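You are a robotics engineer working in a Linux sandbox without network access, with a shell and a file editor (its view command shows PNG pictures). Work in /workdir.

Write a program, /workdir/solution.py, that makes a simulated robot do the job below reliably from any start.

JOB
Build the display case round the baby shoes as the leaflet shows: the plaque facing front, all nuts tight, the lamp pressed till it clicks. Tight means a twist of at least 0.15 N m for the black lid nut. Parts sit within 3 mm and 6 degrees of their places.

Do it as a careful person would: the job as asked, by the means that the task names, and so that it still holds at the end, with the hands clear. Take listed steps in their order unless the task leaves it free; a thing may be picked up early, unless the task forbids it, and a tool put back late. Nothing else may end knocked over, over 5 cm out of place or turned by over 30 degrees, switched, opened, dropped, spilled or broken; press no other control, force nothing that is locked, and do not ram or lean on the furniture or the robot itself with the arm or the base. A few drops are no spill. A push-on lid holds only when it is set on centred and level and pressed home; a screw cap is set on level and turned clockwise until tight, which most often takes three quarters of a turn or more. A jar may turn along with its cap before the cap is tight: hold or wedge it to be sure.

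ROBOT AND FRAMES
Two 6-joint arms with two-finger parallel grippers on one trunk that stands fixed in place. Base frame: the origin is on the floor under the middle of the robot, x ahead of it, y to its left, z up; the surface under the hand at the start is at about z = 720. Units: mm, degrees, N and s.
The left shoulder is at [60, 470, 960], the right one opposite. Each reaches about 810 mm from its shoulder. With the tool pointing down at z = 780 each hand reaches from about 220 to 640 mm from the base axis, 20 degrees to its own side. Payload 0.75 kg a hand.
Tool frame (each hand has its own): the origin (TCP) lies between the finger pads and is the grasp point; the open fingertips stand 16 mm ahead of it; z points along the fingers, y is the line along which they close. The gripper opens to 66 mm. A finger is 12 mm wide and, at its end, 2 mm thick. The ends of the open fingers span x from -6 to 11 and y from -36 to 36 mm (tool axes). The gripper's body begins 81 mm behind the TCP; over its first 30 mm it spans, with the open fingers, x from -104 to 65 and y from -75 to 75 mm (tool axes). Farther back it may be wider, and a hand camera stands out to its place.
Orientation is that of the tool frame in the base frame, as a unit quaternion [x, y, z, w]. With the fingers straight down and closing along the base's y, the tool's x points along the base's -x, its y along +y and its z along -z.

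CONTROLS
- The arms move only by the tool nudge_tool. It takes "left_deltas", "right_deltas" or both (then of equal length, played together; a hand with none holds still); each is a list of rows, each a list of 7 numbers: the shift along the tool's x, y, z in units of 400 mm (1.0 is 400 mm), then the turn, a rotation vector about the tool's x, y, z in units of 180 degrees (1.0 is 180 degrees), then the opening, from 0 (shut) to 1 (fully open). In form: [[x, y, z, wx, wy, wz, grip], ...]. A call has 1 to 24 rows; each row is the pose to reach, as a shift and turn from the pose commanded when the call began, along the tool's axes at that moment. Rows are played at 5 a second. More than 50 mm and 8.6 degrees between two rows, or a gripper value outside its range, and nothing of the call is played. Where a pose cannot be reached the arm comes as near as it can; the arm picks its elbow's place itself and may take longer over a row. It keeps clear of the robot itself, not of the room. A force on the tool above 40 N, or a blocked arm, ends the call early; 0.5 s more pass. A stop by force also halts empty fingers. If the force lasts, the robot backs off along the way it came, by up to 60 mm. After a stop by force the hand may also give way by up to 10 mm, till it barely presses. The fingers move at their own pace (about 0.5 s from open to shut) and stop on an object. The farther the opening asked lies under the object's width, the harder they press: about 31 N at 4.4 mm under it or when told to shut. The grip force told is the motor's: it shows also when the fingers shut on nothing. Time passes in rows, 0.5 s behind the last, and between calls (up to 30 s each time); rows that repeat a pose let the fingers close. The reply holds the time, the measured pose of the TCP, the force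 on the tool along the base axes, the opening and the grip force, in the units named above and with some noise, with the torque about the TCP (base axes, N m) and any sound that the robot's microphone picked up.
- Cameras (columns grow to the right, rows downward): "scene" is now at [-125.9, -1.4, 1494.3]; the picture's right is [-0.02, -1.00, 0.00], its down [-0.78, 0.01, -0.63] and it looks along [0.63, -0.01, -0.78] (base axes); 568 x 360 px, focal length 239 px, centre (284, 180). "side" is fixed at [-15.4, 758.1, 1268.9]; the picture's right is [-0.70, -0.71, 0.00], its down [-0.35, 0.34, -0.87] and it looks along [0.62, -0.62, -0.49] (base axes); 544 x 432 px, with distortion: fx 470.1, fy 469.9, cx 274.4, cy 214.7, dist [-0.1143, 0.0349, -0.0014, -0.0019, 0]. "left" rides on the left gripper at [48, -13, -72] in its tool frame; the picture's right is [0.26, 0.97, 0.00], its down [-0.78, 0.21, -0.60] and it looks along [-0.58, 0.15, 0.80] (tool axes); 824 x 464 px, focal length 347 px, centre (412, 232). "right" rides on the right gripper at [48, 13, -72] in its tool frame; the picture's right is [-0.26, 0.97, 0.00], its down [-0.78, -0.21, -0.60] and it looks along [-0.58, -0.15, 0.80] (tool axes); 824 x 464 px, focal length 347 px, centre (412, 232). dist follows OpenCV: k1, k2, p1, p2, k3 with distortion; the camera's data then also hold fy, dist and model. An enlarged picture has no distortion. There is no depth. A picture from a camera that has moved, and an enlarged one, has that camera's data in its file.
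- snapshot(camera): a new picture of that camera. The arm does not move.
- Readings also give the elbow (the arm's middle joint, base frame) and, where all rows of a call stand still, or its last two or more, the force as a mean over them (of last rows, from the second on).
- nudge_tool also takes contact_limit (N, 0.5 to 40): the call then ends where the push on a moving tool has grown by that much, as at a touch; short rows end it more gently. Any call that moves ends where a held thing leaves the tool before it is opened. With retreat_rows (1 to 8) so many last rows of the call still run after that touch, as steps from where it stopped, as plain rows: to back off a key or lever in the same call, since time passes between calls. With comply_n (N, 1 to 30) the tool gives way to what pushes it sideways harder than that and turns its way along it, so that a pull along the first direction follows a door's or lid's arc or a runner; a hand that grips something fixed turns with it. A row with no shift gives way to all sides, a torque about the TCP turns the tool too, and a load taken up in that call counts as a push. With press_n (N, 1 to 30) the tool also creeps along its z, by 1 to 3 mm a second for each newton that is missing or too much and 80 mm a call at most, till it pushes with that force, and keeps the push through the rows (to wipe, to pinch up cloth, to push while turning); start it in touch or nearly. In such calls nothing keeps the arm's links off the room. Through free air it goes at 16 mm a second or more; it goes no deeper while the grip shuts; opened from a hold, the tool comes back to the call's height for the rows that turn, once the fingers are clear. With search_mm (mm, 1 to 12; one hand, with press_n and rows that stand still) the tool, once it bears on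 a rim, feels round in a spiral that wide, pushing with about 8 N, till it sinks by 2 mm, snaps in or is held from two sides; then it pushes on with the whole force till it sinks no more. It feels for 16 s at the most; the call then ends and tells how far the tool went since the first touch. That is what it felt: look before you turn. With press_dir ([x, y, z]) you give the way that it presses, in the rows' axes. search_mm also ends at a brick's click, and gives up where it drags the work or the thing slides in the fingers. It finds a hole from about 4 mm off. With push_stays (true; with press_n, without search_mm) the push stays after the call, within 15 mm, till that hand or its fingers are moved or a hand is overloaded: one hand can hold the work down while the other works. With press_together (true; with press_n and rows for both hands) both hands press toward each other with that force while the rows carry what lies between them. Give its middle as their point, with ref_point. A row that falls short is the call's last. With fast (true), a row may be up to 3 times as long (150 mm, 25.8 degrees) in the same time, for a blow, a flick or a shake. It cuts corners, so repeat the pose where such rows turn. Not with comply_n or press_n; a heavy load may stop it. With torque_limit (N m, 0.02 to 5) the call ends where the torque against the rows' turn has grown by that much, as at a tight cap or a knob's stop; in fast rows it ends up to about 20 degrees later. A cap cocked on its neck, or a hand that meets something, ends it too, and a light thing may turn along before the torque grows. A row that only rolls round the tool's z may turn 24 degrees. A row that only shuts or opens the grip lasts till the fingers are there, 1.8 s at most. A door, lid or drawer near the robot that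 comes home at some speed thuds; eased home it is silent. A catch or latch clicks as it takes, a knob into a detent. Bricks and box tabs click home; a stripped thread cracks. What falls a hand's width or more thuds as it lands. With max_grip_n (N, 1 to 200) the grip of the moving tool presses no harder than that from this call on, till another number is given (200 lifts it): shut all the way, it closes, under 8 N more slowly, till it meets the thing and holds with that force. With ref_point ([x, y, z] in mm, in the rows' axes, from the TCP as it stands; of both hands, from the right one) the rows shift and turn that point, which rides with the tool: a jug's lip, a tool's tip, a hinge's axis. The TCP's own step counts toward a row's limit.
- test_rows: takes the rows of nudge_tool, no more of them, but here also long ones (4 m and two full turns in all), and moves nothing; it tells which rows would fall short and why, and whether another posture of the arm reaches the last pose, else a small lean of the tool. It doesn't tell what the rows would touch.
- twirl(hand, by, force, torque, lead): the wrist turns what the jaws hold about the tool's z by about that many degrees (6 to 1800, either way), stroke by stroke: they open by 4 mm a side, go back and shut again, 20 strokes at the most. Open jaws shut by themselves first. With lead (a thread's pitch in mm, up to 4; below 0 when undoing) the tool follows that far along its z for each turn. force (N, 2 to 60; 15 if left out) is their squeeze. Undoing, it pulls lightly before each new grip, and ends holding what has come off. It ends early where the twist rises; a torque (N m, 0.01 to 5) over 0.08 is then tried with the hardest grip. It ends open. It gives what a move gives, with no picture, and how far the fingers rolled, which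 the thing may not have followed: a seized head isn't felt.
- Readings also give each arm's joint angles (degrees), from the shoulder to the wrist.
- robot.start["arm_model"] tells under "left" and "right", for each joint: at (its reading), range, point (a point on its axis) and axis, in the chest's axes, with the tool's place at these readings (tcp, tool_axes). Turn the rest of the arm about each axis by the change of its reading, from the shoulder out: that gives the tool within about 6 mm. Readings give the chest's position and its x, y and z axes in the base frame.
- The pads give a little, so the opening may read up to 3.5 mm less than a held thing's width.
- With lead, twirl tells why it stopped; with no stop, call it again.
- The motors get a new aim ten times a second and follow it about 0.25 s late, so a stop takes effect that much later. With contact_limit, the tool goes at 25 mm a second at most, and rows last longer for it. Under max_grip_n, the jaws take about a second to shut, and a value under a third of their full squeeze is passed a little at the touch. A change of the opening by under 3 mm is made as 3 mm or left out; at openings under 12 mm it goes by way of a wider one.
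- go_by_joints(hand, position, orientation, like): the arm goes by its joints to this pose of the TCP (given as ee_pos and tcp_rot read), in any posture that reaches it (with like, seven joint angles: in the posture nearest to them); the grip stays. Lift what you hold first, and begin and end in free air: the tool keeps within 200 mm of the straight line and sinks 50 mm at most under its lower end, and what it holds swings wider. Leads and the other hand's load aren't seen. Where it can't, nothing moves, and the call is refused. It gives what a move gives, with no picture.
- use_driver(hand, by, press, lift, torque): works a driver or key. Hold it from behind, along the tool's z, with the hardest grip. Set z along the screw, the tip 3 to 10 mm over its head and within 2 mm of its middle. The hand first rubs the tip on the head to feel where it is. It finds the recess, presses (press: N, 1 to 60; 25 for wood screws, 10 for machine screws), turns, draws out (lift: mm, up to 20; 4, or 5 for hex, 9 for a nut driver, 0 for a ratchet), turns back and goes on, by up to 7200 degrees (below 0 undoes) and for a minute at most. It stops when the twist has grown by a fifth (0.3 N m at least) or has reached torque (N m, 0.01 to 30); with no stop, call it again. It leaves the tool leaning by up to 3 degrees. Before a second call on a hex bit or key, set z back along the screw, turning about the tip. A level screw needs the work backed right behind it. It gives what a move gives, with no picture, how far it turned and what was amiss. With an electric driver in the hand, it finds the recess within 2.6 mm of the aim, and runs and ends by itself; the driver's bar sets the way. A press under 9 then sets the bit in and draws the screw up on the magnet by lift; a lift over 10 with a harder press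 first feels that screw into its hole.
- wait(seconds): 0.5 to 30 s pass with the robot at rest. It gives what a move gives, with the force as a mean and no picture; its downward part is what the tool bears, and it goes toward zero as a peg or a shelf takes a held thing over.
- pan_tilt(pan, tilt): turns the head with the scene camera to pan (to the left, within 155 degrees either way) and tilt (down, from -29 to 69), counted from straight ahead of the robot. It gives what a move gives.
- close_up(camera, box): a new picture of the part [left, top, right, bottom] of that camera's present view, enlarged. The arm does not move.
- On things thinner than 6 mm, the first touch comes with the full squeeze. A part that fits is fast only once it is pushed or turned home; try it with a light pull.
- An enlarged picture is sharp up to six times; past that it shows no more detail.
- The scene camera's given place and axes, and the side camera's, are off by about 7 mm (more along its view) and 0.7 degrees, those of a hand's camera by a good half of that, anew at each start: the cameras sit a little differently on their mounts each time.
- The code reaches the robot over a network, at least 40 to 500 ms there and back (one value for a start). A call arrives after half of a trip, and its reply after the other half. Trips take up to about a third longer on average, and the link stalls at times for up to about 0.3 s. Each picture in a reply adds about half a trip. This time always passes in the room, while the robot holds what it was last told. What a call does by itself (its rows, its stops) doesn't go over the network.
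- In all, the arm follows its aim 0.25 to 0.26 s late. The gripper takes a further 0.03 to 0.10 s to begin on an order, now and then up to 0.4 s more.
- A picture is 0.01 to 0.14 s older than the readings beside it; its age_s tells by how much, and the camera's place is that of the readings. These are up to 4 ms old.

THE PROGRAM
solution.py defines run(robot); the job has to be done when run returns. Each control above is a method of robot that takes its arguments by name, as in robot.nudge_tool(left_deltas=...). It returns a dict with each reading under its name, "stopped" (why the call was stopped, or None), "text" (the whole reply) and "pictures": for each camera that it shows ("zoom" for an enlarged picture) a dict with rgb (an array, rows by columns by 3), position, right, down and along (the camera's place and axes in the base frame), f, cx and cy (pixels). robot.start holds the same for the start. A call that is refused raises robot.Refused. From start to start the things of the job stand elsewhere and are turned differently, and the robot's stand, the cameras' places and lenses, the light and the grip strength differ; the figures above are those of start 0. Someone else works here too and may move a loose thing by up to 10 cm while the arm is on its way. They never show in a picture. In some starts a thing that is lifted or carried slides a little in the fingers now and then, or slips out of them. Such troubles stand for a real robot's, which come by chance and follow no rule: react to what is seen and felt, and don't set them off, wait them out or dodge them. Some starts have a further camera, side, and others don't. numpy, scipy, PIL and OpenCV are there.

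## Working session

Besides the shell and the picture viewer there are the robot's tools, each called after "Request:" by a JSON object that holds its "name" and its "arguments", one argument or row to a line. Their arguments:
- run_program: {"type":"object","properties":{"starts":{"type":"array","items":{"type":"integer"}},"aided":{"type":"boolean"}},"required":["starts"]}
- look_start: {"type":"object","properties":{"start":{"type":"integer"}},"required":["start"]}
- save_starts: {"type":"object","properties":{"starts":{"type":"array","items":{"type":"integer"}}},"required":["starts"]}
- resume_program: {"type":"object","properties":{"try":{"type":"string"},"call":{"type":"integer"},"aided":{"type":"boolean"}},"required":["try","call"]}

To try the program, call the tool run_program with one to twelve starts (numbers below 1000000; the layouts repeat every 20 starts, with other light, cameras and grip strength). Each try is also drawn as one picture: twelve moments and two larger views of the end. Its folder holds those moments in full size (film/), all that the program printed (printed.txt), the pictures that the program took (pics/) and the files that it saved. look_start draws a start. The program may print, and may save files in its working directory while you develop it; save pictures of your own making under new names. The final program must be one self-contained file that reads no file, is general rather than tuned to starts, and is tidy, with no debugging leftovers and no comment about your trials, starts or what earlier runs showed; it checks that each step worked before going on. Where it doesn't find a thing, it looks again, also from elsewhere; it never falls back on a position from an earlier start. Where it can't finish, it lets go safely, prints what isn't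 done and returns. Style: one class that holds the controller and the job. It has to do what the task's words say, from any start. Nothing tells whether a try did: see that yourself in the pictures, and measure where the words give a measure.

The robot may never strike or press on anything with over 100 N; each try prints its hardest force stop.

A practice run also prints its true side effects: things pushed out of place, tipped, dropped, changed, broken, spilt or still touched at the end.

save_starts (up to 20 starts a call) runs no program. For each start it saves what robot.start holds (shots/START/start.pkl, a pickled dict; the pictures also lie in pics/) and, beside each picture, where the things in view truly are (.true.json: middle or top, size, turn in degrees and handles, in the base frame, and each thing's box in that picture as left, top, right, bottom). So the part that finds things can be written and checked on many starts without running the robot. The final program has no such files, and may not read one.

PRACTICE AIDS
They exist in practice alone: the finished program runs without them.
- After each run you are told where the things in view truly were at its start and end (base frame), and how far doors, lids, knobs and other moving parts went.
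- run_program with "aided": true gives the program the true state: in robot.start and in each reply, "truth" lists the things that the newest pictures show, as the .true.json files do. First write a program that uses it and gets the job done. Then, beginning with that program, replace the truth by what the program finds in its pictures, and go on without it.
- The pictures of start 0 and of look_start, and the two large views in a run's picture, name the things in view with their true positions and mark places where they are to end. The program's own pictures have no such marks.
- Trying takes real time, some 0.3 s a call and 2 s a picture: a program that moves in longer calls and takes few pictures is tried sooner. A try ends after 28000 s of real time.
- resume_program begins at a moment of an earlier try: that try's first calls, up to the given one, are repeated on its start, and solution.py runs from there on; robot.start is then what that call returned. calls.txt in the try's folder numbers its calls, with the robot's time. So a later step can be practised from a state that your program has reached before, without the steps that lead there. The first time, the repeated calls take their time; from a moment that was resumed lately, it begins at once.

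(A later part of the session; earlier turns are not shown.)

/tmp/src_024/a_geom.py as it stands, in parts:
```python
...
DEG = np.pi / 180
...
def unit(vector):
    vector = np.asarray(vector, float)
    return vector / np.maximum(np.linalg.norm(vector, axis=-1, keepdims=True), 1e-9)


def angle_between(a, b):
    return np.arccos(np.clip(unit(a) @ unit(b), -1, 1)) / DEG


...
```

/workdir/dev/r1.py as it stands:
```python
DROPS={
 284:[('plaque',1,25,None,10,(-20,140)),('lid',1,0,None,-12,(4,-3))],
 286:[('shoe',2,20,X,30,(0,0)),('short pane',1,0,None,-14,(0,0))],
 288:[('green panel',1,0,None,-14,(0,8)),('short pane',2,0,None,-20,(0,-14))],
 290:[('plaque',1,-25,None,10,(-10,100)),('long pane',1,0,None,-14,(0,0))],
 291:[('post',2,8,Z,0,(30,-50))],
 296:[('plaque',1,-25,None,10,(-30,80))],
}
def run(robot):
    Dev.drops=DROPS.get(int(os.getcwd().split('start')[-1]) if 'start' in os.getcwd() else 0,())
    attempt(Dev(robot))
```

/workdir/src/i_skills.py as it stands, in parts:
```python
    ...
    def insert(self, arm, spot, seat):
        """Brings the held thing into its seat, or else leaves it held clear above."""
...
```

```bash
cd /workdir && sed -n 1620,2002p solution.py
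```

```text
        return where(self.base) @ pose @ self.in_hand(arm)

    def on_base(self, thing):
        return inverse(where(self.base)) @ where(thing)

    def offset(self, thing, seat):
        """The step from a seat to where the thing's middle is, in the base's axes."""
        middle = frame(seat[:3, 3] + thing.kind.height / 2 * Z)
        return step_between(middle, self.on_base(thing) @ inverse(seat) @ middle)

    def guided(self, spot, seat):
        """The seat, moved as far as the parts that form its opening lie off their own."""
        if not spot.guides:
            return seat
        level = seat[2, 3] + spot.depth
        meant = np.array([np.r_[guide.seats[0, :2, 3], level] for guide in spot.guides])
        found = np.array([apply(self.on_base(guide.thing), Z * (level - guide.seats[0, 2, 3])) for guide in spot.guides])
        turn = np.cross(unit(meant[0] - meant[-1]), unit(found[0] - found[-1]))[2]
        return shift(*(found - meant).mean(0)[:2]) @ seat @ frame(turn=Z * turn)

    def touched(self, arm):
        """Allows for what may have given way at a touch."""
        self.loosen(self.base, [0.3, 0.3, 0, 0, 0, 0.15])
        self.loosen(arm.grip, [0.15, 0, 0.15, 0.1, 1.8 if arm.held.kind.pane else 0.6, 0.1])
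        for guide in self.other(arm).watched[1:]:
            self.loosen(guide, [0.1, 0.1, 0.1, 0.15, 0.15, 0.6])

    def watch(self, arm, guides):
        """Turns the other hand's camera on the face of the held pane, which its own hand sees only edge on."""
        other, pane = self.other(arm), arm.held
        half = pane.kind.solids[..., 0].max()
        points = apply(where(pane), list(itertools.product((-half, half), (0,), (-84, -54, -24, 16))))
        stand = self.vantage([other], points, [side * where(pane)[:3, 1] + Z / 2 for side in (1, -1)], arm)
        if stand is not None:
            other.opening = OPEN
            self.travel(other, stand.pose)
            self.look(other, pane)
            other.watched = [pane] + guides

    def feel_in(self, arm, up, down, feet, spread, pivot=(0, 0, 0)):
        """Lowers the held thing from the pose up to the pose down until its feet go in; tells whether they did.

        Each try is made where the opening most likely lies, given where the feet have met its rim so far. spread is the
        doubt about the opening, as a shift along the thing's x and y and a turn about the pivot.
        """
        thing, feet = arm.held, np.array(feet, float)
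        about = up @ frame(pivot)
        draws = np.random.default_rng(0).normal(size=(300, 3)) * spread * np.repeat([1, 2], 150)[:, None]
        guesses = [about @ shift(x, y) @ spin(Z, yaw) @ inverse(about) for x, y, yaw in np.vstack([np.zeros(3), draws])]
        openings = np.array([apply(guess @ down, feet)[:, :2] for guess in guesses])
        near = np.exp(-np.linalg.norm(openings[:, None] - openings, axis=3).max(2) ** 2 / thing.kind.play ** 2 / 2)
        odds, sunk = np.ones(len(guesses)), apply(down, feet)[:, 2].mean() + 2.6
        for attempt in range(12):
            aside = guesses[(near @ odds).argmax() if attempt else 0]
            self.follow(arm, [self.carrying(arm, shift(z=2.5) @ aside @ up)], learn=attempt == 0)
            self.follow(arm, [self.carrying(arm, aside @ up)])
            self.follow(arm, self.line(self.carrying(arm, aside @ up), self.carrying(arm, aside @ down), 3), learn=False)
            self.touched(arm)
            if thing.kind.pane or attempt % 4 == 3:
                self.study(arm, thing)
            landed = apply(self.on_base(thing), feet)
            if landed[:, 2].mean() < sunk:
                return True
            odds *= 1 - 0.85 * np.exp(-(np.linalg.norm(openings - landed[:, :2], axis=2).max(1) / thing.kind.play) ** 4)
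        return False

    def feel_in_level(self, arm, seat, mouth):
        feet = arm.held.kind.feet
        yaw = 0.5 / np.abs(feet).max() / DEG if len(feet) > 1 else 0
        return self.feel_in(arm, shift(z=mouth + 2) @ seat, shift(z=mouth - 4.5) @ seat, feet, [0.5, 0.5, yaw])

    def feel_in_by_ends(self, arm, seat, mouth):
        """Puts one corner of a pane into its groove, holds it in there and lowers the other."""
        half = arm.held.kind.solids[..., 0].max()

        def leaning(end, along, height, rise):
            return seat @ shift(end * half + end * along, 0, mouth + height) @ spin(Y, end * rise / (2 * half) / DEG) @ shift(-end * half)

        end = min((1, -1), key=lambda end: self.strain(arm, self.carrying(arm, leaning(end, 0, 4, 10))))
        first, second = (end * half, 0, 0), (-end * half, 0, 0)
        return (self.feel_in(arm, leaning(end, -1.0, 2, 10), leaning(end, -1.0, -5, 10), [first], [0.3, 0.6, 0])
                and self.feel_in(arm, leaning(end, 1.0, -6, 8.5), leaning(end, 1.0, -6, 0), [second], [0, 0, 0.35 / half / DEG], first))

    def lower(self, arm, seat, height, floor):
        """Lowers the held thing in steps to this height over its seat, or onto the floor; tells whether it came along."""
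        thing, now = arm.held, self.offset(arm.held, seat)[2]
        for goal in np.linspace(now, height, int(np.ceil(max(now - height, 1) / 14)) + 1)[1:]:
            for push in (0, 5):
                self.move(arm, self.carrying(arm, shift(z=goal - push) @ seat), pace=6, learn=False)
                self.touched(arm)
                if thing.kind.pane or push:
                    self.study(arm, thing)
                if self.offset(thing, seat)[2] < max(goal + 3.5, floor + 2.5):
                    break
            else:
                return False
        return True

    def draw_up(self, arm, seat, height):
        """Lifts the held thing straight up, as out of an opening, if it is well below this height over its seat."""
        rise = height - self.offset(arm.held, seat)[2]
        if rise > 6:
            self.move(arm, self.within_reach(arm, shift(z=rise) @ where(arm.tool)), pace=8, learn=False)

    def measure(self, arm, spot):
        """Looks at the held thing and its place."""
        self.study(arm, *[guide.thing for guide in spot.guides], arm.held)
        if spot.mouths and not self.base.seen:
            raise RuntimeError('the base is not where it was')

    def hover(self, arm, spot, seat, height):
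        """Holds the thing this high over its seat and measures it there."""
        self.draw_up(arm, seat, height - 4)
        self.move(arm, self.within_reach(arm, self.carrying(arm, shift(z=height) @ seat)), pace=8)
        self.measure(arm, spot)

    def feed(self, arm, spot, seat):
        """Brings the held thing from above its seat down through each opening."""
        thing, by_ends = arm.held, len(spot.guides) == 2
        if by_ends:
            self.watch(arm, [guide.thing for guide in spot.guides])
        self.hover(arm, spot, seat, spot.depth + (16 if by_ends else 10))
        if not spot.mouths and not self.lower(arm, seat, -2.5, 4):
            raise RuntimeError(f'something is in the way of the {thing.kind.name}')
        for mouth, height in zip(spot.mouths, [mouth + 5 for mouth in spot.mouths[1:]] + [spot.rest - 2.5]):
            for attempt in range(4):
                if attempt or by_ends or mouth < spot.depth:
                    self.hover(arm, spot, seat, mouth + 8)
                feel_in = self.feel_in_by_ends if by_ends else self.feel_in_level
                if feel_in(arm, self.guided(spot, seat), mouth) and self.lower(arm, seat, height, spot.rest):
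                    break
                if not by_ends and abs(self.offset(thing, seat)[2] - mouth) < 4:
                    mouth = self.offset(thing, seat)[2]
            else:
                raise RuntimeError(f'the {thing.kind.name} does not go in')

    def insert(self, arm, spot, seat):
        """Brings the held thing into its seat, or else leaves it held clear above."""
        self.intent = arm, self.carrying(arm, seat)
        self.travel(arm, self.carrying(arm, shift(z=spot.depth + 30) @ seat))
        self.measure(arm, spot)
        try:
            self.feed(arm, spot, seat)
        except RuntimeError:
            if arm.held is not None:
                self.draw_up(arm, seat, spot.depth + 18)
            raise

    def release(self, arm):
        """Takes the push off the held thing, lets it go, draws back and looks where it stays."""
        self.send(arm, [self.aim_for(arm, arm.joints, np.zeros(6))] * 2)
        thing, depth, arm.held = arm.held, arm.held.kind.height - self.in_hand(arm)[2, 3], None
        thing.parent, thing.pose = self.base, self.on_base(thing)
        self.admit(thing, [1, 1, 1, 1, 1, 1.5])
        self.withdraw(arm, depth + 36)
        self.set_opening(arm, max(arm.opening, 40))
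        self.loosen(self.base, [0.5, 0.5, 0, 0, 0, 0.3])
        return self.study(arm, thing)[0]

    def sits(self, thing, spot):
        """Whether a thing lies in its place; a pane that is in line with its grooves cannot be off along them."""
        off = min((self.offset(thing, seat) for seat in spot.seats), key=lambda off: abs(off[5]))
        aside = abs(off[:2] @ spot.seats[0, :2, 1]) if spot.kind.pane else np.hypot(*off[:2])
        return aside < 3.5 and off[2] < spot.rest + 3 and np.hypot(*off[3:5]) < 6 and (abs(off[5]) < 6 or not spot.kind.period)

    def level(self, thing, seat):
        """Takes a released thing to lie flat at the height of this seat."""
        thing.pose = shift(*thing.pose[:2, 3], seat[2, 3]) @ spin(Z, yaw_of(thing.pose))
        self.admit(thing, [1, 1, 0.3, 0.2, 0.2, 1])

    def leave_loose(self, thing):
        thing.parent, thing.pose = None, where(thing)
        self.admit(thing, [1.5, 1.5, 0.7, 0.7, 0.7, 2])

    def set_aside(self, arm):
        """Puts the held thing back in its stand, or else on the nearest free spot."""
        thing, sort, obstacles = arm.held, arm.held.kind, self.obstacles(arm.held)
        poses = sorted(self.free_spots(thing), key=lambda pose: np.linalg.norm(pose[:3, 3] - where(thing)[:3, 3]))
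        spots = [self.resting_place(sort, thing.home, sort.stand_solids[..., 2].max())] if len(sort.stand_solids) else []
        spots += [self.resting_place(sort, pose @ spin(Z, turn)) for pose in poses for turn in (0, 180)]
        options = ((spot, seat) for spot in spots for seat in spot.seats for tool in [self.carrying(arm, seat)]
                   if self.strain(arm, np.array([tool, shift(z=30) @ tool])).max() < 2
                   and self.crowding(arm, [tool], arm.gap + 9, obstacles) < np.inf)
        for spot, seat in itertools.islice(options, 3):
            try:
                self.insert(arm, spot, seat)
                break
            except RuntimeError:
                if arm.held is None:
                    raise
        else:
            self.lower(arm, self.on_base(thing), -200, -200)
        self.release(arm)
        self.leave_loose(thing)

    # ------------------------------------------------------------ the job

    def loose_things(self, *sorts):
        """The things of these kinds that are not built in yet, after a look for those that are lost."""
        def loose():
            return [thing for thing in self.things if thing.parent is None and any(thing.kind is sort for sort in sorts)]

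        if not loose() or not all(thing.sought for thing in self.lost):
            self.search()
        return loose()

    def carry(self, plan):
        """Takes a thing to the plan's place and lets it go there."""
        arm, thing = plan.arm, plan.thing
        self.pick(plan)
        if plan.passing is not None:
            self.pass_on(arm, plan.passing)
            arm = plan.passing.arm
        self.insert(arm, plan.spot, plan.seat)
        if not self.release(arm) and not self.still_there(thing):
            self.lose(thing)
            raise RuntimeError(f'the {thing.kind.name} is gone from where it was put')

    def park_thing(self, plan):
        self.carry(plan)
        self.level(plan.thing, plan.seat)
        self.leave_loose(plan.thing)

    def clear_site(self):
        """Moves the small parts that the case would wall in."""
        for thing in self.loose_things(NUT, LAMP):
            if self.walled_in(thing) and (plan := self.escape_plan(thing)):
                self.park_thing(plan)

    def fill(self, spot):
        """Brings a part to its place, by way of a resting place or the other hand where it has to."""
        for _ in range(4):
            things = self.loose_things(spot.kind)
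            plan = self.plan(things, spot)
            if plan is None:
                for thing in things:
                    self.give_up_on(thing)
                break
            if plan.spot is not spot:
                self.park_thing(plan)
                continue
            self.carry(plan)
            if not self.sits(plan.thing, spot):
                self.leave_loose(plan.thing)
                raise RuntimeError(f'the {spot.kind.name} does not sit in its place')
            if spot.kind is LID:
                self.level(plan.thing, plan.seat)
            spot.thing = plan.thing
            return
        raise RuntimeError(f'no {spot.kind.name} is found within reach')

    def tighten(self, spot):
        """Screws a nut down in long strokes until it resists, and then in short ones until the twist stays high."""
        nut, plan = spot.thing, self.turning_plan(spot)
        if plan is None:
            raise RuntimeError('no hand can turn the nut')
        arm, grasps, opening = plan.arm, plan.grasps, NUT.width + 12
        self.make_way(arm)
        stroke, resists, twists = None, False, []
        while spot.turned < 3000:
            nut.pose = shift(z=spot.rest) @ spot.seats[0]
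            self.admit(nut, [0.3, 0.3, 0.7, 0.2, 0.2, 0])
            if stroke is None:
                self.reach_for(arm, nut, grasps[0], opening, (45, 25))
            else:
                self.follow(arm, list(where(nut) @ stroke[-2::-1]))
                self.look(arm, nut)
                self.settle(arm, where(nut) @ grasps[0])
            if not self.squeeze(arm, NUT, grasps[0]):
                raise RuntimeError('the fingers missed the nut')
            stroke, before = grasps[:4] if resists else grasps, where(arm.tool)
            reply = self.follow(arm, list(where(nut) @ stroke[1:]), learn=False, torque_limit=1.0 if resists else 0.2)
            angle, twist = max((30 - yaw_of(where(arm.tool) @ inverse(before))) % 360 - 30, 1), reply[arm.name + '_torque'][2]
            spot.turned, spot.rest = spot.turned + max(angle, 30), max(spot.rest - angle / 360, 0)
            twists = twists + [twist] if resists else []
            resists = 'torque' in (reply['stopped'] or '') or twist > (0.13 if resists else 0.19)
            tight = resists and len(twists) >= (2 if spot.rest < 0.7 else 8) and np.mean(twists[-2:]) > (0.18 if len(twists) < 8 else 0.13)
            self.loosen(self.base, [0.2, 0.2, 0, 0, 0, 0.15])
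            self.set_opening(arm, opening)
            if tight or reply['stopped']:
                stroke = None
                self.withdraw(arm, 40)
                self.loosen(self.base, [1.5, 1.5, 0, 0, 0, 0.7])
                self.study(arm, nut)
            if tight:
                return
        raise RuntimeError('the nut does not get tight')

    def press(self, spot):
        """Presses the lamp with the shut fingertips, harder each time, until its click has been heard."""
        lamp = spot.thing
        touches = np.array([shift(z=LAMP.height) @ spin(Z, turn) @ spin(Y, -tilt) @ DOWN @ shift(-PAD[0], 0, -16)
                            for turn in range(0, 360, 15) for tilt in range(-45, 1, 5)])
        poses = frame(where(lamp)[:3, 3]) @ touches
        costs = np.array([np.maximum(self.strain(arm, poses), self.strain(arm, shift(z=25) @ poses)) for arm in self.arms])
        side, index = np.unravel_index(np.argmin(costs + 8 * (1 + touches[:, 2, 2])), costs.shape)
        arm = self.arms[side]

        def touch(height):
            return frame(where(lamp)[:3, 3] + height * Z) @ touches[index]

        self.make_way(arm)
        arm.opening, self.intent = 0, (arm, touch(0))
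        self.travel(arm, touch(25))
        self.study(arm, lamp)
        self.move(arm, touch(4), touch(0), pace=5)
        for push in (8, 14, 20, 26, 32):
            self.send(arm, [self.aim_for(arm, self.joints_for(arm, touch(-2)), np.eye(6)[1], push)] * 3)
            if self.clicks and push >= 20:
                break
        self.move(arm, touch(35), pace=6, learn=False)
        if not self.clicks:
            raise RuntimeError('the lamp does not click')

    def free_hands(self):
        """Draws the empty hands back, and sets down what a hand holds."""
        for arm in self.arms:
            if arm.held is None and not arm.parked:
                self.withdraw(arm, 45)
        for arm in self.arms:
            if arm.held is not None:
                self.make_way(arm)
                self.regain_base()
                self.set_aside(arm)

    def persist(self, work, *arguments, tries=8):
        """Does a piece of work; after a setback it begins again, and shuns the pose that it was making for."""
        for attempt in range(tries):
            try:
                self.intent = None
                if attempt:
                    self.free_hands()
                    if not self.regain_base():
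                        raise RuntimeError('the base is not in sight')
                return work(*arguments)
            except (RuntimeError, self.robot.Refused) as error:
                setback = error
                print(f'Setback: {setback}.')
                self.loosen(self.base, [2, 2, 0, 0, 0, 1])
                if self.intent is not None:
                    self.intent[0].shunned.append(self.intent[1])
        raise RuntimeError(setback)

    def complete(self, spot):
        """Fills a place and fastens its part; a part that has come off since an earlier attempt is fetched anew."""
        if spot.thing is not None and not self.still_there(spot.thing):
            self.lose(spot.thing)
            spot.thing = None
        if spot.thing is None:
            self.clicks, spot.turned, spot.rest = 0, 0.0, spot.proud
            self.fill(spot)
        if spot.kind is NUT:
            self.tighten(spot)
        if spot.kind is LAMP:
            self.press(spot)
        spot.done = True

    def stand_clear(self):
        self.free_hands()
        for arm in self.arms:
            self.park(arm)

    def build(self):
        spots = [spot for step in self.steps for spot in step]
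        try:
            self.survey()
            for arm in self.arms:
                self.persist(self.calibrate, arm, tries=2)
            self.persist(self.clear_site)
            for spot in spots:
                self.persist(self.complete, spot)
        except (RuntimeError, self.robot.Refused) as error:
            print(f'Giving up: {error}.')
        try:
            self.persist(self.stand_clear, tries=3)
        except RuntimeError:
            print('The hands could not be drawn clear.')
        undone = [spot.kind.name for spot in spots if not spot.done]
        print('Not done: ' + ', '.join(undone) + '.' if undone else 'The display case is built.')


def run(robot):
    DisplayCase(robot).build()
```

```bash
cd /workdir && cp solution.py /tmp/final_a.py && rm -rf /tmp/src_027 && cp -r src /tmp/src_027 && md5sum solution.py && (time python3 dev/fake.py -100 -100 5) 2>&1 | tail -12; md5sum solution.py
```

```text
7c252558494bec934b8633a4df4c61fc  solution.py
Traceback (most recent call last):
  File "/workdir/dev/fake.py", line 45, in <module>
    Dev.survey=survey
    ^^^
NameError: name 'Dev' is not defined. Did you mean: 'DEG'?

real	0m0.430s
user	0m0.501s
sys	0m0.066s
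7c252558494bec934b8633a4df4c61fc  solution.py
```

```bash
cd /workdir && cat > /tmp/lint.py <<'EOF'
import ast,builtins,sys,re
src=open('solution.py').read(); t=ast.parse(src)
top=set(dir(builtins))
for n in ast.walk(t):
    if isinstance(n,(ast.Import,ast.ImportFrom)):
        top|={ (a.asname or a.name) for a in n.names}
for n in t.body:
    if isinstance(n,(ast.FunctionDef,ast.ClassDef)): top.add(n.name)
    else: top|={m.id for m in ast.walk(n) if isinstance(m,ast.Name) and isinstance(m.ctx,ast.Store)}
def fns():
    for n in t.body:
        if isinstance(n,ast.FunctionDef): yield n
        if isinstance(n,ast.ClassDef):
            for m in n.body:
                if isinstance(m,ast.FunctionDef): yield m
for f in fns():
    st={m.id for m in ast.walk(f) if isinstance(m,ast.Name) and isinstance(m.ctx,ast.Store)}
    ar={m.arg for m in ast.walk(f) if isinstance(m,ast.arg)}
    inner={m.name for m in ast.walk(f) if isinstance(m,(ast.FunctionDef,ast.ExceptHandler)) and m.name}
    ld={m.id for m in ast.walk(f) if isinstance(m,ast.Name) and isinstance(m.ctx,ast.Load)}
    u=(st|ar)-ld-{'_','self'}
    if u: print(f.name,'unused',u)
    d=ld-st-ar-inner-top
    if d: print(f.name,'UNDEFINED',d)
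    if len(re.findall(r'\b'+f.name+r'\b',src))<2: print(f.name,'never called')
for name in top-set(dir(builtins)):
    if len(re.findall(r'\b'+name+r'\b',src))<2: print('unused top',name)
meth={m.name for n in t.body if isinstance(n,ast.ClassDef) for m in n.body if isinstance(m,ast.FunctionDef)}
attrs={m.attr for m in ast.walk(t) if isinstance(m,ast.Attribute) and isinstance(m.value,ast.Name) and m.value.id=='self' and isinstance(m.ctx,ast.Store)}
for m in ast.walk(t):
    if isinstance(m,ast.Attribute) and isinstance(m.value,ast.Name) and m.value.id=='self' and m.attr not in meth|attrs: print('no attr',m.attr)
print('longest line',max(map(len,src.splitlines())))
EOF
python3 /tmp/lint.py
```

```text
angle_between never called
__init__ never called
unused top angle_between
longest line 142
```

```bash
cd /workdir && grep -n "angle_between" src/*.py dev/*.py | head; python3 - <<'EOF'
import sys; sys.path.insert(0,'dev')
p='src/a_geom.py'; s=open(p).read()
old='''def angle_between(a, b):
    return np.arccos(np.clip(unit(a) @ unit(b), -1, 1)) / DEG


'''
assert old in s
print([l for f in __import__('glob').glob('src/*.py') for l in open(f) if 'angle_between' in l])
EOF
```

```text
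src/a_geom.py:73:def angle_between(a, b):
['def angle_between(a, b):\n']
```

```bash
cd /workdir && python3 - <<'EOF'
p='src/a_geom.py'; s=open(p).read()
old='''def angle_between(a, b):
    return np.arccos(np.clip(unit(a) @ unit(b), -1, 1)) / DEG


'''
open(p,'w').write(s.replace(old,''))
EOF
python3 build.py dev/log.py dev/r1.py && (time python3 dev/fake.py -100 -100 3) 2>&1 | tail -8; python3 build.py && python3 /tmp/lint.py; cp solution.py /tmp/final_a.py; rm -rf /tmp/src_027; cp -r src /tmp/src_027; md5sum solution.py; tail -5 solution.py
```

```text
2125 lines
[1023 t1182]    CALL nudge_tool {} stopped None heard: snap
[1023 t1182]   press 20 [-17.3  -7.6  35.6   2.6  -3.6   0.3] [0, 0, 0] clicks 5
[1028 t1196] END cpu 45.87
The display case is built.

real	0m46.424s
user	0m45.451s
sys	0m0.496s
1998 lines
__init__ never called
longest line 142
cdbdd9beef2be0be30f8c60f1fa516d6  solution.py
        print('Not done: ' + ', '.join(undone) + '.' if undone else 'The display case is built.')


def run(robot):
    DisplayCase(robot).build()
```

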